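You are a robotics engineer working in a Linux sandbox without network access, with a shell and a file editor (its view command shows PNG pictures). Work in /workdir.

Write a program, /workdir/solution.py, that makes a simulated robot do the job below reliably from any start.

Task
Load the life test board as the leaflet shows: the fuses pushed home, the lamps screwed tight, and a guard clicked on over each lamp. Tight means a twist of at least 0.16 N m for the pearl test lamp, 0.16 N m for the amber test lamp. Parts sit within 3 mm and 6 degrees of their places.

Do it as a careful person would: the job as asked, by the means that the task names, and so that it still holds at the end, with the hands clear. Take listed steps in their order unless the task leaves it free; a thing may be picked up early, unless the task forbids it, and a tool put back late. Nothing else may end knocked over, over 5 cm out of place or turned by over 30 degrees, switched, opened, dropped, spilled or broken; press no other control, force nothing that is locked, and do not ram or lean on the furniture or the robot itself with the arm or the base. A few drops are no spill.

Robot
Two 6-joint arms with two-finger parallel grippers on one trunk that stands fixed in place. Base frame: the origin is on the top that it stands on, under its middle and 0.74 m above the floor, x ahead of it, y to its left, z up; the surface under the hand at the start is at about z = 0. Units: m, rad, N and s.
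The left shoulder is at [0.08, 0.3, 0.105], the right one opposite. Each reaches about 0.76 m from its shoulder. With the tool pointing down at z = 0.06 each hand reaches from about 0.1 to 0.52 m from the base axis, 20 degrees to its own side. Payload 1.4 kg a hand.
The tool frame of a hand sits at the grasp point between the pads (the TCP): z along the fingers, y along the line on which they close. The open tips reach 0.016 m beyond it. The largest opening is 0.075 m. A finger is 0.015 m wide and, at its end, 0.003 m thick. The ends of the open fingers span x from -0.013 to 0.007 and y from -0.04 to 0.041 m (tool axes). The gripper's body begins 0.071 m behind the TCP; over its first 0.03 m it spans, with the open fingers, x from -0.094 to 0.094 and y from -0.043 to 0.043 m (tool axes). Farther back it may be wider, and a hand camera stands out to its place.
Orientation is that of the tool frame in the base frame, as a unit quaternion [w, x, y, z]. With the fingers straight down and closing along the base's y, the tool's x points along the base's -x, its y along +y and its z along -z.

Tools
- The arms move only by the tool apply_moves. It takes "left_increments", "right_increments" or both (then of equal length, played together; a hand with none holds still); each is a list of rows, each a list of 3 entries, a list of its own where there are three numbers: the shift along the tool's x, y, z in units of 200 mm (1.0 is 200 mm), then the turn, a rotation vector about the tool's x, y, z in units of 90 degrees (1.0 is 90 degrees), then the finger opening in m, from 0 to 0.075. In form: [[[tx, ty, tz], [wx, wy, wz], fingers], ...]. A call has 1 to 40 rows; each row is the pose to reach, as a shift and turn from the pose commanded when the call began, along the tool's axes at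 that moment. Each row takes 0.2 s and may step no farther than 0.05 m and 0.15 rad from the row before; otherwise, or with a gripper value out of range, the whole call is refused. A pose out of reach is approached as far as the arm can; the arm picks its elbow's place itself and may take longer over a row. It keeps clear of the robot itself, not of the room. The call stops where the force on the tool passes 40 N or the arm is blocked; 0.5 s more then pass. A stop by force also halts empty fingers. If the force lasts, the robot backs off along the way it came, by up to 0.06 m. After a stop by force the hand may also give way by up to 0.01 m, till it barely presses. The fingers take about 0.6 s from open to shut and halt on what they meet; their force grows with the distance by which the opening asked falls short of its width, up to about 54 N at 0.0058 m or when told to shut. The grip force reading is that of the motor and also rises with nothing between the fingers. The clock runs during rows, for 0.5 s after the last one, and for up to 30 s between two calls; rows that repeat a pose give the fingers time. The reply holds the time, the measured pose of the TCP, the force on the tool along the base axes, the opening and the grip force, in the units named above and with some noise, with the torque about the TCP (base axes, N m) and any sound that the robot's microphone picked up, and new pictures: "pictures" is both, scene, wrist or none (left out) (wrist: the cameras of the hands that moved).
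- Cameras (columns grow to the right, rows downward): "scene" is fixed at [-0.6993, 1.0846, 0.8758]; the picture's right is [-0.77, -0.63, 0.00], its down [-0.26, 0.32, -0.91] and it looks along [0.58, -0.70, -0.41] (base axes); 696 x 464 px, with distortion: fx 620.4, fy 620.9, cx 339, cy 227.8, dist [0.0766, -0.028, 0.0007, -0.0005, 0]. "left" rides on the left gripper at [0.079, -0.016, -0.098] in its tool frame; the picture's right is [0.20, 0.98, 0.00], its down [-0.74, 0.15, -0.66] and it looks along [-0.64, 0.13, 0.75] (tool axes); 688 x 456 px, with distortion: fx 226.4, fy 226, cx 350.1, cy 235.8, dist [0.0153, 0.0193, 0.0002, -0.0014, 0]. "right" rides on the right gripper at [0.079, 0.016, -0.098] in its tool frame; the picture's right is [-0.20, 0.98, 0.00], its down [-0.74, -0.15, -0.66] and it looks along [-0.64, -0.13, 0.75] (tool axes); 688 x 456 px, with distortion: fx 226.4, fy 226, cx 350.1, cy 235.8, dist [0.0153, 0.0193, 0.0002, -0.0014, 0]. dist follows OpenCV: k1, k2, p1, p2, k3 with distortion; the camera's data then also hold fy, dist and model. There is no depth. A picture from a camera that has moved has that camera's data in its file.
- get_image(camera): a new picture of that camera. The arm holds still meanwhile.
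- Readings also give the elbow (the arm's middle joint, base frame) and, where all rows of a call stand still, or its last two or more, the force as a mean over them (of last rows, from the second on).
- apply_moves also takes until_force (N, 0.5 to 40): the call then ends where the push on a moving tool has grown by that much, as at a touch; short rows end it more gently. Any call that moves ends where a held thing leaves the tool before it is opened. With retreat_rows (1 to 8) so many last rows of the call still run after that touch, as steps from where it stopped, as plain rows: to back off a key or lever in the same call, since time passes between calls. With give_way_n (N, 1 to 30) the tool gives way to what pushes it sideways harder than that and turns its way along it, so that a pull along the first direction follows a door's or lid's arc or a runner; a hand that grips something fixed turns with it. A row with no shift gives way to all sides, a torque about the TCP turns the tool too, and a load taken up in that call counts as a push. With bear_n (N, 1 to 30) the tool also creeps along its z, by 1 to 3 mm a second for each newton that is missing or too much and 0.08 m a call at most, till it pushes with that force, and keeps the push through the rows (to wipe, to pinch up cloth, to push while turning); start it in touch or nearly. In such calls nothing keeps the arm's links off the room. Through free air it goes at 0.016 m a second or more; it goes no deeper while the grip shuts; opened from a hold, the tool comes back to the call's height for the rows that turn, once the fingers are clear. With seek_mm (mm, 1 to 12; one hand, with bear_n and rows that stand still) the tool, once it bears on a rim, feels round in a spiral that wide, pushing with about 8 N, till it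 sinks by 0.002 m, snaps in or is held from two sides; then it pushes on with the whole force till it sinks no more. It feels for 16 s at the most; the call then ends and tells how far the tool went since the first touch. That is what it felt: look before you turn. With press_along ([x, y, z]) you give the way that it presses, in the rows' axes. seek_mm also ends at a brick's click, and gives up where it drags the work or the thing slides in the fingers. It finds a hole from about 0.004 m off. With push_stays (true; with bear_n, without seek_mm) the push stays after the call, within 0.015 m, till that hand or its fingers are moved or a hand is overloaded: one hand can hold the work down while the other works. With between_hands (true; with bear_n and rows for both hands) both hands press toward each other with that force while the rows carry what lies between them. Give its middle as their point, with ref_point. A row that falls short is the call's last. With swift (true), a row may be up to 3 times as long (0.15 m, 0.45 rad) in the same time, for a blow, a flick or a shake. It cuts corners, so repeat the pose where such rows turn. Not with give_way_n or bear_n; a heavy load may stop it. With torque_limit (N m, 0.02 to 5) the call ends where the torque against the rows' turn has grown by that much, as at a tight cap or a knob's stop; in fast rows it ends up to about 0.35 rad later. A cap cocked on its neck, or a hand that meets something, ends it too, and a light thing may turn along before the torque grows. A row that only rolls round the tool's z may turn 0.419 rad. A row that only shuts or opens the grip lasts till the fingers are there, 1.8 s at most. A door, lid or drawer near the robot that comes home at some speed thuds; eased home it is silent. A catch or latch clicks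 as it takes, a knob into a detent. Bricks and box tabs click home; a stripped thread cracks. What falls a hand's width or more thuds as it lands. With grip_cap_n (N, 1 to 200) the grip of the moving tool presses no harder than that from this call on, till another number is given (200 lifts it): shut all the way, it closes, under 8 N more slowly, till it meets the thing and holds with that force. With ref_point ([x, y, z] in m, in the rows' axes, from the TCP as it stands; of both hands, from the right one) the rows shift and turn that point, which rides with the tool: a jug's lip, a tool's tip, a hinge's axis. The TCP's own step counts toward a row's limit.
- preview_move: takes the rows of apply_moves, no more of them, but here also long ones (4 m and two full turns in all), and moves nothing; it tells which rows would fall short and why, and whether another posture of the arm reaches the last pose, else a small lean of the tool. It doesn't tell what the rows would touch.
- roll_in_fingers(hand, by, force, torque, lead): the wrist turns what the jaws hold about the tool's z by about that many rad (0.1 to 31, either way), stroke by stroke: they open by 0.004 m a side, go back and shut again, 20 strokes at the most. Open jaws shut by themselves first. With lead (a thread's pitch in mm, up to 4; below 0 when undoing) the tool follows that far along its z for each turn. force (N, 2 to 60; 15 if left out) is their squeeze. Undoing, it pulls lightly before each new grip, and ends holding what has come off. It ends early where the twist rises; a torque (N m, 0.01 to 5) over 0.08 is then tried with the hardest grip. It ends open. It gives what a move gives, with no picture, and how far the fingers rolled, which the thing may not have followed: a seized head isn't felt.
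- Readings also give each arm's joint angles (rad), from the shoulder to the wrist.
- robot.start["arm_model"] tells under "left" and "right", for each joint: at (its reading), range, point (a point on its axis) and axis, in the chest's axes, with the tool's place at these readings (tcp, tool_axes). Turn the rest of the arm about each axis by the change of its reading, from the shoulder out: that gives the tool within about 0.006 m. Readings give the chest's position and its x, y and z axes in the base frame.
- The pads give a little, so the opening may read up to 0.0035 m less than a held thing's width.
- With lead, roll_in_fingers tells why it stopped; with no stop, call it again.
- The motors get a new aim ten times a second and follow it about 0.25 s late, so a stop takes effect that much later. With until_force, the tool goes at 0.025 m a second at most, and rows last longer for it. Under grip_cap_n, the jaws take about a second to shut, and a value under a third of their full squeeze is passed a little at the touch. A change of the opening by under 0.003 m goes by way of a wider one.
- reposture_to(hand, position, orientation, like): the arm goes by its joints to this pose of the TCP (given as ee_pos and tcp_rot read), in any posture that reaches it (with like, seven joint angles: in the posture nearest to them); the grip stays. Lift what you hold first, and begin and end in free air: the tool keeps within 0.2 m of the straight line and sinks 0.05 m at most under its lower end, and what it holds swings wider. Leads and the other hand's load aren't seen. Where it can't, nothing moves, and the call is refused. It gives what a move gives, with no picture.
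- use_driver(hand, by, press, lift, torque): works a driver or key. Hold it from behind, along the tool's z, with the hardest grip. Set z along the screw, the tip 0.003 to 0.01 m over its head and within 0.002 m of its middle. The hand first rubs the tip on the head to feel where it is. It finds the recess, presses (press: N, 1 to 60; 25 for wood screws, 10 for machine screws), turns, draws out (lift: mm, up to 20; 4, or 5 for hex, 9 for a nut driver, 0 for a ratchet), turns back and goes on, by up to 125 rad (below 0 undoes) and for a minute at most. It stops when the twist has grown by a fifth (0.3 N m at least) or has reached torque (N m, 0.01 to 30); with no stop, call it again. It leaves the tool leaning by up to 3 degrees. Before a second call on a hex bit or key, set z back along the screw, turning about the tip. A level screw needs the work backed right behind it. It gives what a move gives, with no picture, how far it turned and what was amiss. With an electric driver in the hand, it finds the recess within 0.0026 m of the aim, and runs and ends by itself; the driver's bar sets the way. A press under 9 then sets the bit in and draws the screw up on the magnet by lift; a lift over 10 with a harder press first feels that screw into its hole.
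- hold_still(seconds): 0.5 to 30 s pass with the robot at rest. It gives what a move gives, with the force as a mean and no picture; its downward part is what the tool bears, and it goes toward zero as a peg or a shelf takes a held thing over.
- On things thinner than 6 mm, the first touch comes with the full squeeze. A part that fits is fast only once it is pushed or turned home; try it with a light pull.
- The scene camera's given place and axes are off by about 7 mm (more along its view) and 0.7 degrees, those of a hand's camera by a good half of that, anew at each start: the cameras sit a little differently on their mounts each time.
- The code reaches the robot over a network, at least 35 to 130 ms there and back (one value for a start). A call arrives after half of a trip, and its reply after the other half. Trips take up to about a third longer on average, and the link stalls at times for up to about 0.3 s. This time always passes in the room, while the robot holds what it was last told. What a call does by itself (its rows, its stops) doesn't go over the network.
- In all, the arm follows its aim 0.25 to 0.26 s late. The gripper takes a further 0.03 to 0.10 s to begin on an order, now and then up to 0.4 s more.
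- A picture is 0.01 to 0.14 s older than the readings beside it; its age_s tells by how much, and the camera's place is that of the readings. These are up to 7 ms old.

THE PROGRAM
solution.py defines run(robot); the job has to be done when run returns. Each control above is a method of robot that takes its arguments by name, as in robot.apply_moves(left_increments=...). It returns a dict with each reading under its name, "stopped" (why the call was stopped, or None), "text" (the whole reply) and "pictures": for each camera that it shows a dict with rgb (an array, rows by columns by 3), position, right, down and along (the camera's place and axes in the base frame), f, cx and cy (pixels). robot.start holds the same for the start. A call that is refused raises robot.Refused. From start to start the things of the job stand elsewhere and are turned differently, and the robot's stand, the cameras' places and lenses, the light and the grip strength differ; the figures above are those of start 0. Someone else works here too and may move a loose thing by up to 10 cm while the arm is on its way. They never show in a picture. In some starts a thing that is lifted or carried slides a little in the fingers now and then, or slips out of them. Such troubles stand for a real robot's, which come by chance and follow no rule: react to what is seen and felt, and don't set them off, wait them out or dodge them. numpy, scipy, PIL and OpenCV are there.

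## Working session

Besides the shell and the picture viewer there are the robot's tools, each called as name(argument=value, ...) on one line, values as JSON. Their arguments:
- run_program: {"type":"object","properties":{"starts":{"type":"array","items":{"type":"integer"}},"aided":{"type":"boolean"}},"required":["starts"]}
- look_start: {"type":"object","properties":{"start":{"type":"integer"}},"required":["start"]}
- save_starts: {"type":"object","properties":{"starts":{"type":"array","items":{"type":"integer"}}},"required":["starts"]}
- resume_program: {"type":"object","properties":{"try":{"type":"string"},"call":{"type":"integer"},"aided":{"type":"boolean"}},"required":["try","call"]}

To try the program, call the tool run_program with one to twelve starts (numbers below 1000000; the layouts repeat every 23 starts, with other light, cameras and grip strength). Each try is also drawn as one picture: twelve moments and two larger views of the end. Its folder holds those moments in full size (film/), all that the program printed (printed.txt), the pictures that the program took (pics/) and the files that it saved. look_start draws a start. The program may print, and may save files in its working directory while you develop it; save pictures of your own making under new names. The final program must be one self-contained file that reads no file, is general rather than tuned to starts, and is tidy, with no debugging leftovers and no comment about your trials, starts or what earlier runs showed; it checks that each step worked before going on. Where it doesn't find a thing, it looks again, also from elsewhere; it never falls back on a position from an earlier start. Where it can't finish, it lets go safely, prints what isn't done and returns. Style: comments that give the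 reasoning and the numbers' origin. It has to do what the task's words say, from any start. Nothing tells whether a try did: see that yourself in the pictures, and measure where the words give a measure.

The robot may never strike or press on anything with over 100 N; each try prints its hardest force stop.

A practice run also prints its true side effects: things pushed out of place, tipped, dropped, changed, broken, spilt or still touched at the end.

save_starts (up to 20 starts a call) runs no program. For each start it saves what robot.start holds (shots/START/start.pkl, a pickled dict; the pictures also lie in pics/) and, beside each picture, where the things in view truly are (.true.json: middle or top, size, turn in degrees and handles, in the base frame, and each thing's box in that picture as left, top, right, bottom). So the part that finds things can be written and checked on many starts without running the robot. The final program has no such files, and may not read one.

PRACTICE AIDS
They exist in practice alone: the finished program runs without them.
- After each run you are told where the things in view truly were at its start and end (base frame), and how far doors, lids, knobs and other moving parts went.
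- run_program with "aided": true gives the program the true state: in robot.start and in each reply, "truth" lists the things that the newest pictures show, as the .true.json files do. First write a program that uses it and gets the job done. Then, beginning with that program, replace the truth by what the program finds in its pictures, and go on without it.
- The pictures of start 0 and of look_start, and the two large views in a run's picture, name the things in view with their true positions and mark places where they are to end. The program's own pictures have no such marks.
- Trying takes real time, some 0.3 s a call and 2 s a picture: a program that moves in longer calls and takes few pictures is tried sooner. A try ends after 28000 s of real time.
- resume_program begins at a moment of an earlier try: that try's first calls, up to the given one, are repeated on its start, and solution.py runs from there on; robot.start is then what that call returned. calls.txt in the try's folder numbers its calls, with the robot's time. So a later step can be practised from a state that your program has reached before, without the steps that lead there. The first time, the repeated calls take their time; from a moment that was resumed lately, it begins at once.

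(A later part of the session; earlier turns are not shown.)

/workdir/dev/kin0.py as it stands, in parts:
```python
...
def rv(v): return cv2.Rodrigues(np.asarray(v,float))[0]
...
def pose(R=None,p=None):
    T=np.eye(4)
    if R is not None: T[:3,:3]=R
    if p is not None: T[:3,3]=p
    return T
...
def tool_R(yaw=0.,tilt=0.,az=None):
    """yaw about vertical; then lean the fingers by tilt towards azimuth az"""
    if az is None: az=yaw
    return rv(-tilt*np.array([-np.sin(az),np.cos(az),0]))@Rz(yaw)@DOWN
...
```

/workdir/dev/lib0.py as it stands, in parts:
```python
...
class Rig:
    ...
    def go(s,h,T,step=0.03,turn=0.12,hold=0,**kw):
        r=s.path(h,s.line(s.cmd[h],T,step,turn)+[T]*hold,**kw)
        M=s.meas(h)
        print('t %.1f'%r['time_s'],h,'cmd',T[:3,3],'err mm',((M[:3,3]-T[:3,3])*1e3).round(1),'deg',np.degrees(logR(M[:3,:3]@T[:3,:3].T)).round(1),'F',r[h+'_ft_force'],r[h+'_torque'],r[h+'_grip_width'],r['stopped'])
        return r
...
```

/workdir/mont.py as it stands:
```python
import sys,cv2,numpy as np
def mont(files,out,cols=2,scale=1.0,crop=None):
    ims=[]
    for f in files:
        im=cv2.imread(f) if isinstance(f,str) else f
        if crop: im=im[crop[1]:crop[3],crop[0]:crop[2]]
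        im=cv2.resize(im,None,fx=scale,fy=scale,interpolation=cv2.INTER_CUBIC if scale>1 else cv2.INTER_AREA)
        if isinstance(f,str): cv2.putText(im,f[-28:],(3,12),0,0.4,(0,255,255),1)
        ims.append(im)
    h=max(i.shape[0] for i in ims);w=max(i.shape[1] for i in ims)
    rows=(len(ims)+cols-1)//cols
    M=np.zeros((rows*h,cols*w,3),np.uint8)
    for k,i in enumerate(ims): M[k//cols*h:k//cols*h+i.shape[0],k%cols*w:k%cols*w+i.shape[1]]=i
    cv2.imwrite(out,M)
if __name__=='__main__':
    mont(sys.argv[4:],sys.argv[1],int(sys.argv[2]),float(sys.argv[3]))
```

View /workdir/tmp/a.png

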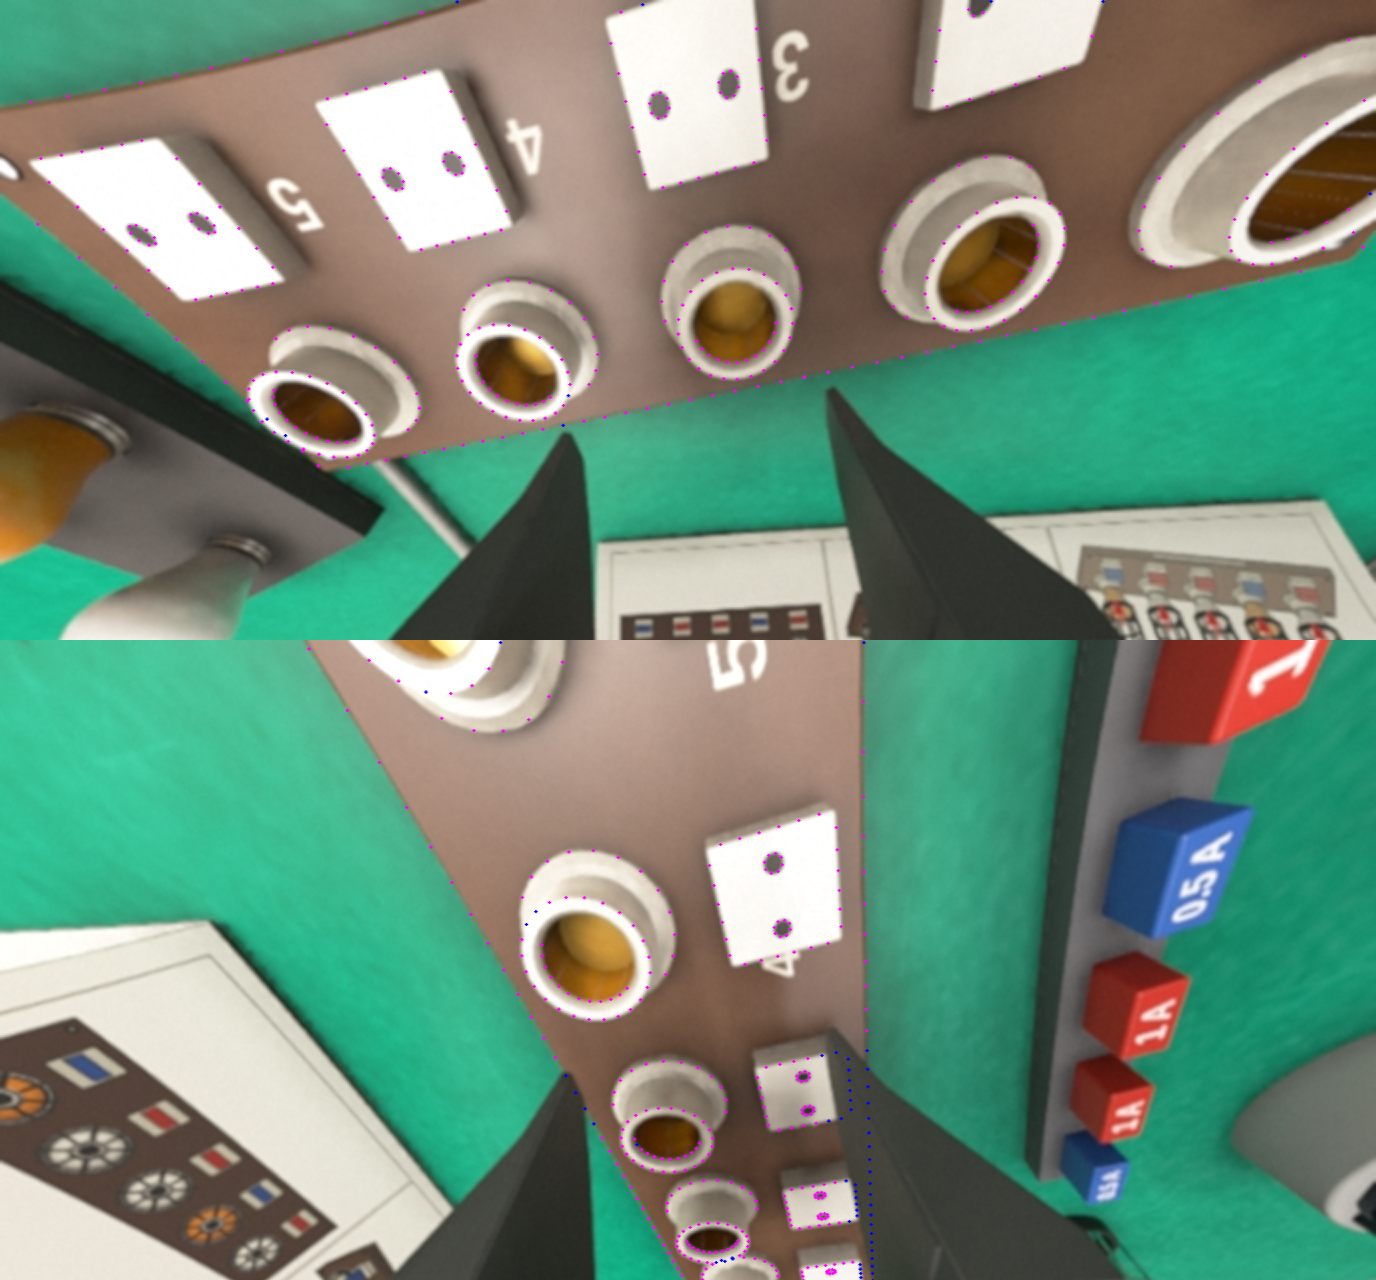

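```bash
cd /workdir; cat > dev/e2.py <<'E'
def main(g):
    D=np.radians
    for h,sg in (('right',-1),('left',1)):
        p=g.cmd[h][:3,3]; az=np.arctan2(p[1]-sg*.3,p[0]-.06)
        g.go(h,pose(tool_R(0,D(13),az),[p[0],p[1],0.19]))
    for h,sg in (('right',-1),('left',1)):
        def P(az,r,z,yaw,tilt,side=0):
            az=D(az*-sg); return pose(rv(D(side)*np.array([np.cos(az),np.sin(az),0]))@tool_R(D(yaw*-sg),D(tilt),az),[.06+r*np.cos(az),sg*.3+r*np.sin(az),z])
        for a,op in [((-65,.22,.19,0,8),.075),((-30,.22,.19,-10,8),.05),((0,.2,.19,0,10),.03),((30,.22,.19,10,8),.014),((62,.22,.19,0,8),0),((50,.3,.18,60,9),.075),((30,.3,.18,90,9),.075),((30,.25,.2,-60,11),.075),((40,.25,.25,20,24),.075),((40,.2,.2,20,14,20),.075),((20,.2,.2,30,14,-20),.075),((55,.38,.17,0,11),.075)]:
            r=g.go(h,P(*a),op=op,pictures='wrist',step=0.04,turn=0.14,hold=1)
            if r['stopped']: print(r['text']); return
        g.go(h,P(0,.2,.19,0,10))
E
cat dev/kin0.py dev/lib0.py dev/e2.py > solution.py
```

```text
(no output)
```

run_program(starts=[1,2,4,5,9,11])

```text
start 1: the program ran to its end; ended at 60 s after 28 calls; force stops 0; side effects: none; picture: runs/005_start1/film.png
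truly, at the start (base frame, m): red fuse middle [0.139, -0.059, 0.023], turned -82.0 degrees; blue fuse middle [0.153, -0.154, 0.023], turned -82.0 degrees; red fuse middle [0.146, -0.106, 0.023], turned -82.0 degrees; red fuse middle [0.159, -0.201, 0.023], turned -82.0 degrees; blue fuse middle [0.132, -0.011, 0.023], turned -82.0 degrees; pearl test lamp middle [0.345, -0.453, 0.049], turned -72.0 degrees; amber test lamp middle [0.251, -0.403, 0.049], turned -72.0 degrees; pearl test lamp middle [0.405, -0.394, 0.049], turned -72.0 degrees; pearl test lamp middle [0.273, -0.476, 0.049], turned -72.0 degrees; amber test lamp middle [0.322, -0.381, 0.049], turned -72.0 degrees; wire guard middle [0.159, 0.269, 0.057], turned -108.0 degrees; wire guard middle [0.106, 0.109, 0.057], turned -64.0 degrees; wire guard middle [0.369, 0.305, 0.057], turned -70.0 degrees; wire guard middle [0.216, 0.161, 0.057], turned -123.0 degrees; wire guard middle [0.26, 0.269, 0.057], turned -97.0 degrees; lamp holding block middle [0.333, -0.417, 0.012], turned -72.0 degrees
truly, at the end (base frame, m): red fuse middle [0.139, -0.059, 0.023], turned -82.0 degrees; blue fuse middle [0.153, -0.154, 0.023], turned -82.0 degrees; red fuse middle [0.146, -0.106, 0.023], turned -82.0 degrees; red fuse middle [0.159, -0.201, 0.023], turned -82.0 degrees; blue fuse middle [0.132, -0.011, 0.023], turned -82.0 degrees; pearl test lamp middle [0.345, -0.453, 0.049], turned -72.0 degrees; amber test lamp middle [0.251, -0.403, 0.049], turned -72.0 degrees; pearl test lamp middle [0.405, -0.394, 0.049], turned -72.0 degrees; pearl test lamp middle [0.273, -0.476, 0.049], turned -72.0 degrees; amber test lamp middle [0.322, -0.381, 0.049], turned -72.0 degrees; wire guard middle [0.159, 0.269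, 0.057], turned -108.0 degrees; wire guard middle [0.106, 0.109, 0.057], turned -64.0 degrees; wire guard middle [0.369, 0.305, 0.057], turned -70.0 degrees; wire guard middle [0.216, 0.161, 0.057], turned -123.0 degrees; wire guard middle [0.26, 0.269, 0.057], turned -97.0 degrees; lamp holding block middle [0.333, -0.417, 0.012], turned -72.0 degrees
 [4.5 2.6 0.2] deg [-0.4 -1.   1.3] F [0.2, 1.3, 0.9] [-0.01, -0.01, 0.04] 0.0746 None
t 22.7 right cmd [ 0.2515 -0.1393  0.25  ] err mm [-0.5 -2.7 -4.8] deg [-0.5  0.9 -1.5] F [-0.1, -0.2, -1.0] [-0.01, 0.01, 0.0] 0.0746 None
t 24.2 right cmd [ 0.2132 -0.1714  0.2   ] err mm [ 5.3  1.1 -0.7] deg [-1.  -0.7 -0.6] F [1.2, 1.7, 1.1] [-0.03, -0.05, -0.06] 0.0746 None
t 26.2 right cmd [ 0.2479 -0.2316  0.2   ] err mm [-1.4  1.8  0.1] deg [ 0.9  1.  -0.2] F [1.6, 0.2, 1.1] [-0.01, 0.04, 0.02] 0.0746 None
t 28.4 right cmd [0.278  0.0113 0.17  ] err mm [-1.2 -9.2 -0.6] deg [-1.5 -0.2  0.5] F [-1.1, -2.8, -1.5] [-0.06, -0.07, 0.01] 0.0746 None
t 31.2 right cmd [ 0.26 -0.3   0.19] err mm [ 5.7  0.5 -0.5] deg [-0.3 -0.7 -2. ] F [1.6, -1.2, 0.6] [0.04, -0.07, -0.01] 0.0746 None
t 33.6 left cmd [0.153  0.4994 0.19  ] err mm [5.5 1.7 1.2] deg [-0.  -0.8  0.9] F [1.5, 1.2, 1.1] [-0.01, 0.0, -0.03] 0.075 None
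t 35.3 left cmd [0.2505 0.41   0.19  ] err mm [-8.5 -0.5 -3.2] deg [-0.4  0.8 -1.1] F [-2.6, 0.3, -1.8] [0.0, 0.04, 0.01] 0.0501 None
t 36.7 left cmd [0.26 0.3  0.19] err mm [-1.7 -0.5  0.8] deg [-0.3  0.4 -0.8] F [1.0, 0.6, 1.0] [0.0, -0.01, -0.04] 0.03 None
t 38.1 left cmd [0.2505 0.19   0.19  ] err mm [-4.8  3.4 -4. ] deg [ 0.2  0.7 -0.8] F [-1.8, 1.5, -2.1] [0.0, 0.0, -0.05] 0.014 None
t 39.7 left cmd [0.1633 0.1058 0.19  ] err mm [ 2.3 -0.8 -0.6] deg [ 0.1 -0.1 -0.9] F [0.8, -0.1, 1.3] [0.01, 0.03, -0.02] 0.0 None
t 42.1 left cmd [0.2528 0.0702 0.18  ] err mm [-7.9  1.8 -0.3] deg [0.1 1.2 0.7] F [-1.2, 1.2, -0.7] [-0.01, 0.06, -0.01] 0.075 None
t 43.7 left cmd [0.3198 0.15   0.18  ] err mm [-2.6 -3.2 -1.7] deg [-0.1  1.2  1. ] F [2.2, -1.0, 0.9] [-0.03, 0.04, 0.02] 0.075 None
t 48.4 left cmd [0.2765 0.175  0.2   ] err mm [ 4.1 -1.8  0. ] deg [ 0.8 -0.9 -1.6] F [0.3, -0.6, 1.5] [0.02, -0.04, 0.0] 0.075 None
t 51.4 left cmd [0.2515 0.1393 0.25  ] err mm [-2.1  2.8 -4.6] deg [0.2 1.2 1.4] F [0.3, 1.2, -1.9] [-0.03, 0.04, 0.01] 0.075 None
t 52.8 left cmd [0.2132 0.1714 0.2   ] err mm [ 0.4 -4.9  0.2] deg [-1.1  0.7 -0.9] F [0.9, -0.5, 1.5] [-0.06, 0.01, -0.03] 0.075 None
t 54.6 left cmd [0.2479 0.2316 0.2   ] err mm [-0.1  2.  -4.5] deg [1.5 0.  1.2] F [-1.2, -1.5, -2.2] [0.07, -0.03, 0.02] 0.075 None
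t 56.8 left cmd [ 0.278  -0.0113  0.17  ] err mm [-2.6  1.2  0.9] deg [-1.  -0.1 -1.1] F [-2.1, 1.4, -0.8] [-0.04, -0.01, -0.01] 0.075 None
t 59.6 left cmd [0.26 0.3  0.19] err mm [ 5.1 -4.8  0.4] deg [-0.1 -0.8  2. ] F [1.2, 0.3, 1.3] [-0.05, -0.01, 0.03] 0.075 None

start 2: the program ran to its end; ended at 59 s after 28 calls; force stops 0; side effects: none; picture: runs/005_start2/film.png
truly, at the start (base frame, m): red fuse middle [0.189, 0.377, 0.023], turned -89.0 degrees; blue fuse middle [0.191, 0.281, 0.023], turned -89.0 degrees; red fuse middle [0.19, 0.329, 0.023], turned -89.0 degrees; red fuse middle [0.191, 0.233, 0.023], turned -89.0 degrees; blue fuse middle [0.188, 0.425, 0.023], turned -89.0 degrees; pearl test lamp middle [0.351, -0.083, 0.049], turned -84.0 degrees; amber test lamp middle [0.269, -0.016, 0.049], turned -84.0 degrees; pearl test lamp middle [0.422, -0.037, 0.049], turned -84.0 degrees; amber test lamp middle [0.343, -0.007, 0.049], turned -84.0 degrees; wire guard middle [0.098, 0.671, 0.057], turned -78.0 degrees; wire guard middle [0.144, 0.557, 0.057], turned -73.0 degrees; wire guard middle [0.252, 0.687, 0.057], turned -125.0 degrees; wire guard middle [0.227, 0.582, 0.057], turned -89.0 degrees; wire guard middle [0.421, 0.56, 0.057], turned -128.0 degrees; leaflet middle [0.582, 0.377, 0.133], turned -92.0 degrees; fuse holding strip middle [0.19, 0.329, 0.009], turned -89.0 degrees
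truly, at the end (base frame, m): red fuse middle [0.189, 0.377, 0.023], turned -89.0 degrees; blue fuse middle [0.191, 0.281, 0.023], turned -89.0 degrees; red fuse middle [0.19, 0.329, 0.023], turned -89.0 degrees; red fuse middle [0.191, 0.233, 0.023], turned -89.0 degrees; blue fuse middle [0.188, 0.425, 0.023], turned -89.0 degrees; pearl test lamp middle [0.351, -0.083, 0.049], turned -84.0 degrees; amber test lamp middle [0.269, -0.016, 0.049], turned -84.0 degrees; pearl test lamp middle [0.422, -0.037, 0.049], turned -84.0 degrees; pearl test lamp middle [0.277, -0.091, 0.049], turned -84.0 degrees; amber test lamp middle [0.343, -0.007, 0.049], turned -84.0 degrees; wire guard middle [0.098, 0.671, 0.057], turned -78.0 degrees; wire guard middle [0.144, 0.557, 0.057], turned -73.0 degrees; wire guard middle [0.252, 0.687, 0.057], turned -125.0 degrees; wire guard middle [0.227, 0.582, 0.057], turned -89.0 degrees; wire guard middle [0.421, 0.56, 0.057], turned -128.0 degrees; fuse holding strip middle [0.19, 0.329, 0.009], turned -89.0 degrees
0.2   ] err mm [4.7 1.5 0.3] deg [-0.4 -0.8  1.4] F [1.8, 0.1, 1.2] [0.03, -0.06, 0.06] 0.075 None
t 22.4 right cmd [ 0.2515 -0.1393  0.25  ] err mm [-0.4 -1.6 -6.4] deg [-0.7  1.4 -1.5] F [0.0, -0.6, -1.5] [0.01, 0.0, 0.02] 0.075 None
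t 23.8 right cmd [ 0.2132 -0.1714  0.2   ] err mm [ 6.  -0.8  0.7] deg [-1.3 -0.7 -0.5] F [1.5, 0.9, 0.2] [-0.01, 0.0, 0.02] 0.075 None
t 25.8 right cmd [ 0.2479 -0.2316  0.2   ] err mm [-0.5  2.5 -0.3] deg [ 1.   1.3 -0.7] F [1.6, 0.7, 0.6] [0.01, 0.05, 0.01] 0.075 None
t 28.0 right cmd [0.278  0.0113 0.17  ] err mm [  0.9 -11.2  -1.3] deg [-1.4 -0.3  0.5] F [-1.1, -2.3, -1.4] [-0.08, -0.02, 0.0] 0.075 None
t 30.9 right cmd [ 0.26 -0.3   0.19] err mm [5.4 1.6 1. ] deg [-0.  -0.7 -2.1] F [1.9, 0.2, 1.4] [0.03, -0.04, -0.05] 0.075 None
t 33.2 left cmd [0.153  0.4994 0.19  ] err mm [3.1 2.1 0.9] deg [ 0.2 -0.7  1.1] F [1.2, 0.7, 0.9] [0.0, -0.05, 0.03] 0.075 None
t 34.9 left cmd [0.2505 0.41   0.19  ] err mm [-6.5  0.2 -2.7] deg [-0.1  0.7 -1.4] F [-1.6, 0.1, -0.7] [0.01, 0.04, -0.02] 0.0499 None
t 36.3 left cmd [0.26 0.3  0.19] err mm [-1.3  2.  -0.9] deg [-0.1  0.6 -0.9] F [0.7, -0.3, 1.5] [-0.03, 0.01, -0.02] 0.0301 None
t 37.7 left cmd [0.2505 0.19   0.19  ] err mm [-3.8  3.  -1.6] deg [-0.1 -0.2 -0.7] F [-0.9, 0.6, -2.0] [0.0, 0.01, 0.01] 0.0139 None
t 39.3 left cmd [0.1633 0.1058 0.19  ] err mm [1.9 1.3 1.3] deg [ 0.1 -0.3 -1.4] F [1.4, -1.6, 1.5] [-0.02, -0.02, -0.03] 0.0 None
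t 41.7 left cmd [0.2528 0.0702 0.18  ] err mm [-7.8  3.2  0.2] deg [0.  1.3 0.7] F [-2.7, 1.8, -1.5] [0.0, 0.05, 0.02] 0.075 None
t 43.3 left cmd [0.3198 0.15   0.18  ] err mm [-1.1 -1.8 -3. ] deg [-0.   1.1  1.1] F [1.3, -1.7, 1.7] [-0.03, 0.05, 0.0] 0.075 None
t 47.9 left cmd [0.2765 0.175  0.2   ] err mm [ 3.8 -1.1  0.8] deg [ 0.6 -1.1 -1.6] F [0.3, -1.0, 1.2] [0.0, -0.04, -0.04] 0.075 None
t 50.9 left cmd [0.2515 0.1393 0.25  ] err mm [-2.1  1.7 -3.2] deg [0.  1.  1.3] F [-0.3, 0.9, -1.5] [0.02, 0.04, 0.02] 0.075 None
t 52.3 left cmd [0.2132 0.1714 0.2   ] err mm [ 0.8 -5.4 -0.7] deg [-0.9  1.  -0.7] F [1.5, -0.5, 0.9] [-0.05, 0.04, -0.02] 0.075 None
t 54.1 left cmd [0.2479 0.2316 0.2   ] err mm [-0.9  3.4 -3.9] deg [1.4 0.2 1.4] F [-2.3, -1.1, -1.8] [0.03, 0.02, 0.08] 0.075 None
t 56.4 left cmd [ 0.278  -0.0113  0.17  ] err mm [-1.1  0.9  2.7] deg [-0.9 -0.3 -0.8] F [-2.6, 2.1, -1.8] [-0.03, -0.02, -0.03] 0.075 None
t 59.2 left cmd [0.26 0.3  0.19] err mm [ 5.8 -2.   1.2] deg [ 0.  -0.6  2.3] F [1.2, 0.1, 1.0] [-0.04, -0.03, 0.01] 0.075 None

start 4: the program ran to its end; ended at 59 s after 28 calls; force stops 0; side effects: none; picture: runs/005_start4/film.png
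truly, at the start (base frame, m): red fuse middle [0.157, 0.078, 0.023], turned -87.0 degrees; blue fuse middle [0.162, -0.018, 0.023], turned -87.0 degrees; red fuse middle [0.159, 0.03, 0.023], turned -87.0 degrees; red fuse middle [0.165, -0.066, 0.023], turned -87.0 degrees; blue fuse middle [0.154, 0.126, 0.023], turned -87.0 degrees; pearl test lamp middle [0.434, -0.256, 0.049], turned -70.0 degrees; amber test lamp middle [0.338, -0.21, 0.049], turned -70.0 degrees; pearl test lamp middle [0.492, -0.195, 0.049], turned -70.0 degrees; pearl test lamp middle [0.363, -0.281, 0.049], turned -70.0 degrees; amber test lamp middle [0.408, -0.184, 0.049], turned -70.0 degrees; wire guard middle [0.108, 0.461, 0.057], turned -110.0 degrees; wire guard middle [0.171, 0.277, 0.057], turned -63.0 degrees; wire guard middle [0.234, 0.461, 0.057], turned -102.0 degrees; wire guard middle [0.293, 0.372, 0.057], turned -68.0 degrees; wire guard middle [0.386, 0.412, 0.057], turned -111.0 degrees; lamp holding block middle [0.421, -0.22, 0.012], turned -70.0 degrees
truly, at the end (base frame, m): red fuse middle [0.157, 0.078, 0.023], turned -87.0 degrees; blue fuse middle [0.162, -0.018, 0.023], turned -87.0 degrees; red fuse middle [0.159, 0.03, 0.023], turned -87.0 degrees; red fuse middle [0.165, -0.066, 0.023], turned -87.0 degrees; blue fuse middle [0.154, 0.126, 0.023], turned -87.0 degrees; pearl test lamp middle [0.434, -0.256, 0.049], turned -70.0 degrees; amber test lamp middle [0.338, -0.21, 0.049], turned -70.0 degrees; pearl test lamp middle [0.492, -0.195, 0.049], turned -70.0 degrees; pearl test lamp middle [0.363, -0.281, 0.049], turned -70.0 degrees; amber test lamp middle [0.408, -0.184, 0.049], turned -70.0 degrees; wire guard middle [0.108, 0.461, 0.057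], turned -110.0 degrees; wire guard middle [0.171, 0.277, 0.057], turned -63.0 degrees; wire guard middle [0.234, 0.461, 0.057], turned -102.0 degrees; wire guard middle [0.293, 0.372, 0.057], turned -68.0 degrees; wire guard middle [0.386, 0.412, 0.057], turned -111.0 degrees; lamp holding block middle [0.421, -0.22, 0.012], turned -70.0 degrees
.3 0.4] deg [-0.4 -0.7  1.3] F [1.5, 0.8, 1.6] [-0.02, -0.01, 0.0] 0.0746 None
t 22.7 right cmd [ 0.2515 -0.1393  0.25  ] err mm [ 0.7 -2.3 -7.3] deg [-0.8  1.5 -1.8] F [0.8, -0.4, -1.3] [0.02, -0.03, -0.03] 0.0746 None
t 24.1 right cmd [ 0.2132 -0.1714  0.2   ] err mm [ 5.9  0.2 -0.5] deg [-1.2 -0.8 -0.5] F [0.9, 0.6, 1.2] [0.0, -0.02, -0.04] 0.0746 None
t 26.1 right cmd [ 0.2479 -0.2316  0.2   ] err mm [-0.4  1.8 -0.2] deg [ 0.9  1.2 -1. ] F [1.3, 0.6, 1.3] [0.02, 0.05, -0.03] 0.0746 None
t 28.4 right cmd [0.278  0.0113 0.17  ] err mm [ -1.  -10.   -0.4] deg [-1.6 -0.3  0.5] F [-0.9, -2.2, -1.9] [-0.03, -0.04, 0.03] 0.0746 None
t 31.2 right cmd [ 0.26 -0.3   0.19] err mm [7.  3.9 1. ] deg [ 0.1 -0.8 -1.7] F [1.4, 0.8, 0.8] [0.0, -0.04, -0.05] 0.0746 None
t 33.6 left cmd [0.153  0.4994 0.19  ] err mm [ 3.7  2.6 -0.5] deg [-0.2 -0.7  1. ] F [0.5, 1.4, 0.9] [0.02, 0.01, 0.0] 0.075 None
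t 35.2 left cmd [0.2505 0.41   0.19  ] err mm [-6.2  0.6 -3. ] deg [ 0.   0.9 -0.8] F [-2.1, 0.1, -1.6] [0.04, 0.01, -0.02] 0.0501 None
t 36.6 left cmd [0.26 0.3  0.19] err mm [ 0.7  2.1 -0.3] deg [ 0.4  0.5 -0.8] F [2.6, -0.2, 1.7] [0.0, 0.02, -0.01] 0.03 None
t 38.0 left cmd [0.2505 0.19   0.19  ] err mm [-2.4  3.2 -2.7] deg [ 0.4 -0.3 -0.8] F [-0.6, 0.8, -1.4] [-0.02, -0.06, -0.02] 0.014 None
t 39.6 left cmd [0.1633 0.1058 0.19  ] err mm [ 5.4 -0.7 -0.2] deg [ 0.3 -0.8 -0.9] F [1.9, 0.3, 0.9] [0.02, -0.02, -0.03] 0.0 None
t 42.0 left cmd [0.2528 0.0702 0.18  ] err mm [-4.3  5.6 -0.9] deg [0.  0.8 1.5] F [-0.8, 1.2, -1.0] [-0.03, 0.04, 0.02] 0.0746 None
t 43.6 left cmd [0.3198 0.15   0.18  ] err mm [-2. -4. -3.] deg [-0.1  1.   0.8] F [2.7, -1.3, 0.9] [-0.01, 0.04, -0.02] 0.0746 None
t 48.2 left cmd [0.2765 0.175  0.2   ] err mm [ 4.1 -1.4  0.7] deg [ 0.5 -0.9 -1.4] F [1.5, -1.9, 1.7] [0.01, -0.03, 0.01] 0.0746 None
t 51.2 left cmd [0.2515 0.1393 0.25  ] err mm [ 0.5  2.5 -6.5] deg [0.9 1.3 1.4] F [0.0, 0.3, -1.7] [0.04, 0.0, -0.01] 0.0746 None
t 52.6 left cmd [0.2132 0.1714 0.2   ] err mm [ 1.3 -5.3 -0.4] deg [-0.8  0.7 -0.8] F [1.3, -0.8, 1.7] [0.0, -0.01, 0.0] 0.0746 None
t 54.4 left cmd [0.2479 0.2316 0.2   ] err mm [-1.5  2.  -4.3] deg [ 1.4 -0.2  0.6] F [-0.3, -0.5, -0.9] [0.04, -0.02, 0.04] 0.0746 None
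t 56.6 left cmd [ 0.278  -0.0113  0.17  ] err mm [-2.   2.3  0.4] deg [-0.8 -0.2 -1.1] F [-2.3, 1.8, -1.3] [-0.01, -0.03, 0.0] 0.0746 None
t 59.5 left cmd [0.26 0.3  0.19] err mm [ 5.5 -2.8  0.1] deg [-0.1 -0.6  1.9] F [2.2, -1.0, 1.8] [-0.03, -0.05, 0.04] 0.0746 None

start 5: the program ran to its end; ended at 58 s after 28 calls; force stops 0; side effects: none; picture: runs/005_start5/film.png
truly, at the start (base frame, m): red fuse middle [0.193, 0.015, 0.023], turned -89.0 degrees; blue fuse middle [0.195, -0.081, 0.023], turned -89.0 degrees; red fuse middle [0.194, -0.033, 0.023], turned -89.0 degrees; red fuse middle [0.196, -0.129, 0.023], turned -89.0 degrees; blue fuse middle [0.192, 0.063, 0.023], turned -89.0 degrees; pearl test lamp middle [0.356, -0.386, 0.049], turned -96.0 degrees; amber test lamp middle [0.289, -0.303, 0.049], turned -96.0 degrees; pearl test lamp middle [0.435, -0.355, 0.049], turned -96.0 degrees; pearl test lamp middle [0.282, -0.378, 0.049], turned -96.0 degrees; amber test lamp middle [0.364, -0.31, 0.049], turned -96.0 degrees; wire guard middle [0.135, 0.14, 0.057], turned -109.0 degrees; wire guard middle [0.39, 0.405, 0.057], turned -91.0 degrees; wire guard middle [0.202, 0.241, 0.057], turned -66.0 degrees; wire guard middle [0.372, 0.295, 0.057], turned -83.0 degrees; lamp holding block middle [0.36, -0.348, 0.012], turned -96.0 degrees; leaflet middle [0.579, 0.099, 0.133], turned -98.0 degrees
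truly, at the end (base frame, m): red fuse middle [0.193, 0.015, 0.023], turned -89.0 degrees; blue fuse middle [0.195, -0.081, 0.023], turned -89.0 degrees; red fuse middle [0.194, -0.033, 0.023], turned -89.0 degrees; red fuse middle [0.196, -0.129, 0.023], turned -89.0 degrees; blue fuse middle [0.192, 0.063, 0.023], turned -89.0 degrees; pearl test lamp middle [0.356, -0.386, 0.049], turned -96.0 degrees; amber test lamp middle [0.289, -0.303, 0.049], turned -96.0 degrees; pearl test lamp middle [0.435, -0.355, 0.049], turned -96.0 degrees; pearl test lamp middle [0.282, -0.378, 0.049], turned -96.0 degrees; amber test lamp middle [0.364, -0.31, 0.049], turned -96.0 degrees; wire guard middle [0.135, 0.14, 0.057], turned -109.0 degrees; wire guard middle [0.39, 0.405, 0.057], turned -91.0 degrees; wire guard middle [0.202, 0.241, 0.057], turned -66.0 degrees; wire guard middle [0.372, 0.295, 0.057], turned -83.0 degrees; lamp holding block middle [0.36, -0.348, 0.012], turned -96.0 degrees; fuse holding strip middle [0.194, -0.033, 0.009], turned -89.0 degrees
 ] err mm [4.6 1.4 0.5] deg [-0.6 -1.   1.6] F [0.8, -0.2, 1.3] [-0.01, -0.04, 0.01] 0.0748 None
t 22.2 right cmd [ 0.2515 -0.1393  0.25  ] err mm [-1.  -2.8 -3.9] deg [-0.1  1.  -1.4] F [-1.0, -1.3, -2.3] [0.01, 0.0, -0.04] 0.0748 None
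t 23.5 right cmd [ 0.2132 -0.1714  0.2   ] err mm [ 6.5 -0.1 -0.7] deg [-1.3 -0.8 -0.8] F [0.7, 1.7, 0.2] [-0.05, -0.02, 0.0] 0.0748 None
t 25.5 right cmd [ 0.2479 -0.2316  0.2   ] err mm [-0.   3.4  0.7] deg [1.4 0.8 0.3] F [0.7, 0.5, 2.0] [0.04, 0.05, 0.01] 0.0748 None
t 27.8 right cmd [0.278  0.0113 0.17  ] err mm [-0.7 -8.8  2.1] deg [-1.  -0.4  0.5] F [-0.4, -1.9, -2.1] [0.01, 0.01, -0.01] 0.0748 None
t 30.6 right cmd [ 0.26 -0.3   0.19] err mm [6.5 2.4 1.4] deg [-0.  -0.8 -2.1] F [-0.3, 0.9, 0.8] [0.05, -0.05, -0.03] 0.0748 None
t 32.9 left cmd [0.153  0.4994 0.19  ] err mm [3.4 2.  0.6] deg [ 0.2 -0.7  1. ] F [0.9, 0.4, 1.1] [-0.01, -0.05, 0.02] 0.075 None
t 34.5 left cmd [0.2505 0.41   0.19  ] err mm [-6.  -1.9 -3. ] deg [-0.1  0.6 -1.4] F [-2.1, -0.4, -1.8] [0.01, 0.02, -0.03] 0.05 None
t 35.9 left cmd [0.26 0.3  0.19] err mm [-1.1  0.4  0. ] deg [-0.   0.5 -1. ] F [1.5, 1.0, 1.1] [0.01, 0.0, 0.02] 0.03 None
t 37.3 left cmd [0.2505 0.19   0.19  ] err mm [-4.6  2.7 -3.1] deg [ 0.3  0.5 -0.9] F [-1.1, 0.9, -1.8] [0.03, -0.03, -0.03] 0.014 None
t 38.9 left cmd [0.1633 0.1058 0.19  ] err mm [ 1.8 -1.2  0.1] deg [ 0.2 -0.3 -1.4] F [1.7, -0.1, 1.3] [-0.01, 0.0, -0.04] 0.0 None
t 41.2 left cmd [0.2528 0.0702 0.18  ] err mm [-7.3  2.9 -1.1] deg [0.3 1.3 0.7] F [-1.2, 1.4, -2.1] [0.02, 0.06, -0.03] 0.075 None
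t 42.8 left cmd [0.3198 0.15   0.18  ] err mm [-2.1 -3.  -2.4] deg [-0.   1.1  1.2] F [0.8, -0.3, 2.0] [0.01, 0.0, -0.01] 0.075 None
t 47.4 left cmd [0.2765 0.175  0.2   ] err mm [5.1 0.1 0. ] deg [ 0.6 -0.9 -1.4] F [0.0, -0.7, 2.2] [0.03, -0.02, -0.03] 0.075 None
t 50.3 left cmd [0.2515 0.1393 0.25  ] err mm [-2.3  1.8 -2.5] deg [0.  0.7 1.1] F [-0.9, 0.3, -2.4] [-0.04, 0.01, 0.04] 0.075 None
t 51.7 left cmd [0.2132 0.1714 0.2   ] err mm [ 0.6 -5.1 -0.1] deg [-0.9  0.9 -1. ] F [0.4, -0.4, 1.6] [-0.03, 0.0, -0.01] 0.075 None
t 53.5 left cmd [0.2479 0.2316 0.2   ] err mm [-0.8  3.3 -4.6] deg [1.5 0.1 1.3] F [-1.6, -0.6, -1.2] [-0.03, -0.02, 0.0] 0.075 None
t 55.7 left cmd [ 0.278  -0.0113  0.17  ] err mm [-2.   0.7 -0.3] deg [-0.9 -0.1 -1.4] F [-3.1, 2.5, -1.1] [-0.03, 0.01, -0.07] 0.075 None
t 58.4 left cmd [0.26 0.3  0.19] err mm [ 5.4 -2.8  1.8] deg [ 0.  -0.8  2.1] F [0.8, 0.1, 1.4] [-0.03, -0.01, -0.01] 0.075 None

start 9: the program ran to its end; ended at 59 s after 28 calls; force stops 0; side effects: none; picture: runs/005_start9/film.png
truly, at the start (base frame, m): red fuse middle [0.16, -0.089, 0.023], turned -93.0 degrees; blue fuse middle [0.156, -0.185, 0.023], turned -93.0 degrees; red fuse middle [0.158, -0.137, 0.023], turned -93.0 degrees; red fuse middle [0.153, -0.233, 0.023], turned -93.0 degrees; blue fuse middle [0.163, -0.041, 0.023], turned -93.0 degrees; pearl test lamp middle [0.198, -0.559, 0.049], turned -114.0 degrees; amber test lamp middle [0.161, -0.459, 0.049], turned -114.0 degrees; pearl test lamp middle [0.282, -0.555, 0.049], turned -114.0 degrees; pearl test lamp middle [0.13, -0.528, 0.049], turned -114.0 degrees; amber test lamp middle [0.23, -0.489, 0.049], turned -114.0 degrees; wire guard middle [0.117, 0.13, 0.057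], turned -55.0 degrees; wire guard middle [0.161, 0.036, 0.057], turned -93.0 degrees; wire guard middle [0.252, 0.208, 0.057], turned -84.0 degrees; wire guard middle [0.245, 0.093, 0.057], turned -78.0 degrees; wire guard middle [0.463, 0.139, 0.057], turned -83.0 degrees; leaflet middle [0.523, -0.15, 0.133], turned -87.0 degrees
truly, at the end (base frame, m): red fuse middle [0.16, -0.089, 0.023], turned -93.0 degrees; blue fuse middle [0.156, -0.185, 0.023], turned -93.0 degrees; red fuse middle [0.158, -0.137, 0.023], turned -93.0 degrees; red fuse middle [0.153, -0.233, 0.023], turned -93.0 degrees; blue fuse middle [0.163, -0.041, 0.023], turned -93.0 degrees; pearl test lamp middle [0.198, -0.559, 0.049], turned -114.0 degrees; amber test lamp middle [0.161, -0.459, 0.049], turned -114.0 degrees; pearl test lamp middle [0.282, -0.555, 0.049], turned -114.0 degrees; pearl test lamp middle [0.13, -0.528, 0.049], turned -114.0 degrees; amber test lamp middle [0.23, -0.489, 0.049], turned -114.0 degrees; wire guard middle [0.117, 0.13, 0.057], turned -55.0 degrees; wire guard middle [0.161, 0.036, 0.057], turned -93.0 degrees; wire guard middle [0.252, 0.208, 0.057], turned -84.0 degrees; wire guard middle [0.245, 0.093, 0.057], turned -78.0 degrees; wire guard middle [0.463, 0.139, 0.057], turned -83.0 degrees; fuse holding strip middle [0.158, -0.137, 0.009], turned -93.0 degrees
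75   0.2   ] err mm [5.2 1.7 1.8] deg [-0.3 -1.   1. ] F [1.3, 0.9, 1.2] [-0.02, -0.01, 0.02] 0.075 None
t 22.5 right cmd [ 0.2515 -0.1393  0.25  ] err mm [-3.2 -2.9 -5.1] deg [-0.4  1.4 -1.3] F [-0.6, -0.2, -1.8] [-0.01, 0.03, 0.0] 0.075 None
t 23.9 right cmd [ 0.2132 -0.1714  0.2   ] err mm [ 6.4 -0.4  0. ] deg [-1.2 -0.9 -0.6] F [1.1, 0.6, 1.6] [-0.02, -0.05, -0.01] 0.075 None
t 25.9 right cmd [ 0.2479 -0.2316  0.2   ] err mm [1.5 4.1 3.4] deg [ 1.8  0.2 -0.1] F [1.5, 0.5, 0.6] [0.06, 0.0, 0.03] 0.075 None
t 28.0 right cmd [0.278  0.0113 0.17  ] err mm [-1.6 -8.   0.7] deg [-1.6 -0.1  0.6] F [-1.7, -2.2, -1.5] [-0.07, 0.02, 0.03] 0.075 None
t 30.8 right cmd [ 0.26 -0.3   0.19] err mm [6.4 1.8 3.4] deg [ 0.2 -0.8 -2.2] F [2.0, 0.0, 1.2] [0.05, -0.02, -0.01] 0.075 None
t 33.2 left cmd [0.153  0.4994 0.19  ] err mm [4.8 2.1 0. ] deg [-0.  -0.7  0.9] F [0.5, 0.3, 1.3] [0.0, 0.02, 0.03] 0.075 None
t 34.7 left cmd [0.2505 0.41   0.19  ] err mm [-2.9 -0.5 -2.9] deg [ 0.  1. -1.] F [-2.1, 0.0, -0.8] [-0.03, 0.0, -0.02] 0.0499 None
t 36.1 left cmd [0.26 0.3  0.19] err mm [3.6 4.1 0.7] deg [ 0.3  0.7 -0.6] F [1.3, 0.5, 0.2] [0.01, 0.06, -0.05] 0.0301 None
t 37.5 left cmd [0.2505 0.19   0.19  ] err mm [-2.3  3.8 -4.5] deg [ 0.6  0.8 -0.7] F [-0.8, 0.9, -2.0] [0.0, -0.01, -0.01] 0.0139 None
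t 39.1 left cmd [0.1633 0.1058 0.19  ] err mm [ 2.6 -1.2 -0.2] deg [ 0.2 -0.4 -0.9] F [1.2, -1.2, 1.1] [0.01, -0.04, -0.01] 0.0 None
t 41.4 left cmd [0.2528 0.0702 0.18  ] err mm [-7.9  3.8 -1.4] deg [0.4 1.2 0.7] F [-2.1, 1.8, -1.4] [0.03, 0.02, -0.01] 0.075 None
t 43.0 left cmd [0.3198 0.15   0.18  ] err mm [-0.7 -2.8 -3. ] deg [0.1 1.2 1. ] F [0.9, -1.2, 0.8] [0.01, 0.04, 0.02] 0.075 None
t 47.6 left cmd [0.2765 0.175  0.2   ] err mm [ 3.9 -1.3  0.4] deg [ 0.5 -0.9 -1.6] F [0.9, -0.5, 0.7] [-0.01, -0.02, 0.01] 0.075 None
t 50.6 left cmd [0.2515 0.1393 0.25  ] err mm [-0.4  4.3 -4.5] deg [0.5 1.  1.5] F [-0.7, 0.6, -1.5] [0.04, 0.03, 0.04] 0.075 None
t 51.9 left cmd [0.2132 0.1714 0.2   ] err mm [ 2.2 -6.3 -1.8] deg [-1.   0.9 -0.8] F [0.7, -1.3, 1.2] [-0.02, 0.01, -0.06] 0.075 None
t 53.7 left cmd [0.2479 0.2316 0.2   ] err mm [-0.8  1.6 -3.9] deg [1.5 0.1 1. ] F [-0.9, -0.1, -1.9] [0.03, -0.04, -0.01] 0.075 None
t 55.9 left cmd [ 0.278  -0.0113  0.17  ] err mm [-1.   2.  -0.3] deg [-0.7 -0.2 -1.1] F [-1.4, 2.3, -1.7] [-0.02, 0.03, -0.04] 0.075 None
t 58.6 left cmd [0.26 0.3  0.19] err mm [ 5.7 -0.3 -0.5] deg [-0.1 -0.7  2. ] F [1.7, 0.5, 0.9] [-0.02, -0.01, 0.01] 0.075 None

start 11: the program ran to its end; ended at 58 s after 28 calls; force stops 0; side effects: none; picture: runs/005_start11/film.png
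truly, at the start (base frame, m): blue fuse middle [0.151, 0.084, 0.023], turned -104.0 degrees; red fuse middle [0.139, 0.038, 0.023], turned -104.0 degrees; blue fuse middle [0.185, 0.224, 0.023], turned -104.0 degrees; pearl test lamp middle [0.264, -0.222, 0.049], turned -118.0 degrees; amber test lamp middle [0.234, -0.12, 0.049], turned -118.0 degrees; pearl test lamp middle [0.348, -0.224, 0.049], turned -118.0 degrees; pearl test lamp middle [0.198, -0.187, 0.049], turned -118.0 degrees; amber test lamp middle [0.3, -0.155, 0.049], turned -118.0 degrees; wire guard middle [0.109, 0.444, 0.057], turned -77.0 degrees; wire guard middle [0.183, 0.343, 0.057], turned -99.0 degrees; wire guard middle [0.209, 0.516, 0.057], turned -77.0 degrees; wire guard middle [0.297, 0.466, 0.057], turned -76.0 degrees; wire guard middle [0.381, 0.444, 0.057], turned -84.0 degrees; leaflet middle [0.553, 0.257, 0.133], turned -84.0 degrees; lamp holding block middle [0.282, -0.189, 0.012], turned -118.0 degrees; fuse holding strip middle [0.162, 0.131, 0.009], turned -104.0 degrees
truly, at the end (base frame, m): red fuse middle [0.174, 0.178, 0.023], turned -104.0 degrees; red fuse middle [0.162, 0.131, 0.023], turned -104.0 degrees; red fuse middle [0.139, 0.038, 0.023], turned -104.0 degrees; blue fuse middle [0.185, 0.224, 0.023], turned -104.0 degrees; pearl test lamp middle [0.264, -0.222, 0.049], turned -118.0 degrees; amber test lamp middle [0.234, -0.12, 0.049], turned -118.0 degrees; pearl test lamp middle [0.348, -0.224, 0.049], turned -118.0 degrees; pearl test lamp middle [0.198, -0.187, 0.049], turned -118.0 degrees; amber test lamp middle [0.3, -0.155, 0.049], turned -118.0 degrees; wire guard middle [0.109, 0.444, 0.057], turned -77.0 degrees; wire guard middle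 [0.183, 0.343, 0.057], turned -99.0 degrees; wire guard middle [0.209, 0.516, 0.057], turned -77.0 degrees; wire guard middle [0.297, 0.466, 0.057], turned -76.0 degrees; wire guard middle [0.381, 0.444, 0.057], turned -84.0 degrees; lamp holding block middle [0.282, -0.189, 0.012], turned -118.0 degrees; fuse holding strip middle [0.162, 0.131, 0.009], turned -104.0 degrees
deg [-0.4 -0.6  1.5] F [1.1, 0.3, 1.5] [-0.01, -0.03, 0.01] 0.0751 None
t 22.1 right cmd [ 0.2515 -0.1393  0.25  ] err mm [-1.5 -3.1 -6.5] deg [-0.9  1.5 -1.2] F [-0.3, -1.0, -1.6] [-0.04, -0.01, -0.03] 0.0751 None
t 23.5 right cmd [ 0.2132 -0.1714  0.2   ] err mm [ 6.3 -0.8 -1.4] deg [-1.  -0.8 -0.5] F [1.7, 0.3, 1.3] [-0.07, -0.05, -0.01] 0.0751 None
t 25.5 right cmd [ 0.2479 -0.2316  0.2   ] err mm [1.4 4.2 1.8] deg [1.1 0.5 0. ] F [1.0, 0.9, 2.1] [0.0, 0.04, 0.01] 0.0751 None
t 27.6 right cmd [0.278  0.0113 0.17  ] err mm [-2.2 -9.5 -2.4] deg [-1.5 -0.1  0.6] F [-0.3, -2.9, -1.7] [-0.06, -0.02, 0.02] 0.0751 None
t 30.4 right cmd [ 0.26 -0.3   0.19] err mm [7.1 1.6 1.3] deg [ 0.  -0.6 -1.8] F [1.6, 0.5, 1.5] [0.05, -0.02, -0.05] 0.0751 None
t 32.8 left cmd [0.153  0.4994 0.19  ] err mm [ 4.1  2.9 -0.3] deg [-0.  -0.8  0.9] F [0.8, 0.5, 0.8] [0.01, -0.03, 0.02] 0.0751 None
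t 34.3 left cmd [0.2505 0.41   0.19  ] err mm [-4.3  0.5 -2.6] deg [ 0.1  0.5 -0.9] F [-2.0, -0.3, -1.0] [0.01, 0.02, -0.02] 0.05 None
t 35.7 left cmd [0.26 0.3  0.19] err mm [ 1.2  2.7 -1.6] deg [ 0.3  0.8 -0.8] F [1.1, 1.3, 1.5] [0.03, 0.03, -0.02] 0.0299 None
t 37.1 left cmd [0.2505 0.19   0.19  ] err mm [-1.1  3.1 -2.1] deg [ 0.2 -0.5 -0.7] F [-1.4, 1.4, -1.6] [-0.02, -0.02, -0.02] 0.0139 None
t 38.6 left cmd [0.1633 0.1058 0.19  ] err mm [ 3.8 -0.9 -0.1] deg [ 0.1 -0.8 -1. ] F [1.1, -0.5, 1.6] [-0.02, -0.04, 0.04] 0.0 None
t 41.0 left cmd [0.2528 0.0702 0.18  ] err mm [-5.7  4.6 -0.2] deg [-0.   0.8  1.1] F [-2.2, 1.2, -1.0] [-0.01, 0.04, -0.02] 0.0748 None
t 42.6 left cmd [0.3198 0.15   0.18  ] err mm [-3.9 -1.5 -4. ] deg [0.1 1.1 1.1] F [1.4, -1.5, 0.3] [0.02, 0.05, -0.01] 0.0748 None
t 47.1 left cmd [0.2765 0.175  0.2   ] err mm [ 4.9 -2.3  0.4] deg [ 0.4 -0.8 -1.5] F [1.8, -1.4, 1.0] [0.04, -0.04, 0.0] 0.0748 None
t 50.1 left cmd [0.2515 0.1393 0.25  ] err mm [-1.1  0.4 -7.1] deg [0.9 1.5 1.2] F [0.0, 0.5, -1.7] [0.04, 0.04, 0.02] 0.0748 None
t 51.5 left cmd [0.2132 0.1714 0.2   ] err mm [ 1.6 -7.1  0.1] deg [-0.9  0.9 -0.6] F [1.4, -0.8, 1.2] [-0.03, -0.03, -0.04] 0.0748 None
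t 53.2 left cmd [0.2479 0.2316 0.2   ] err mm [-0.2  2.1 -3.6] deg [ 1.3 -0.2  1.1] F [-0.9, -0.9, -1.2] [-0.01, -0.07, 0.03] 0.0748 None
t 55.4 left cmd [ 0.278  -0.0113  0.17  ] err mm [-2.3 -0.  -0.5] deg [-1.  -0.6 -1.2] F [-1.6, 2.1, -0.6] [-0.05, 0.01, -0.05] 0.0748 None
t 58.2 left cmd [0.26 0.3  0.19] err mm [ 5.8  0.  -0.3] deg [ 0.  -0.8  2.1] F [0.9, 0.2, 1.6] [-0.05, -0.07, 0.02] 0.0748 None
```

```bash
cd /workdir; ls runs
```

```text
003_start3
004_start1
005_start1
005_start11
005_start2
005_start4
005_start5
005_start9
```

```bash
cd /workdir; R=runs/005_start4/pics; python3 mont.py tmp/a.png 3 1 $(ls $R/*right.png | sed -n '2p;4p;6p') $(ls $R/*left.png | sed -n '2,6p;8p')
```

```text
(no output)
```

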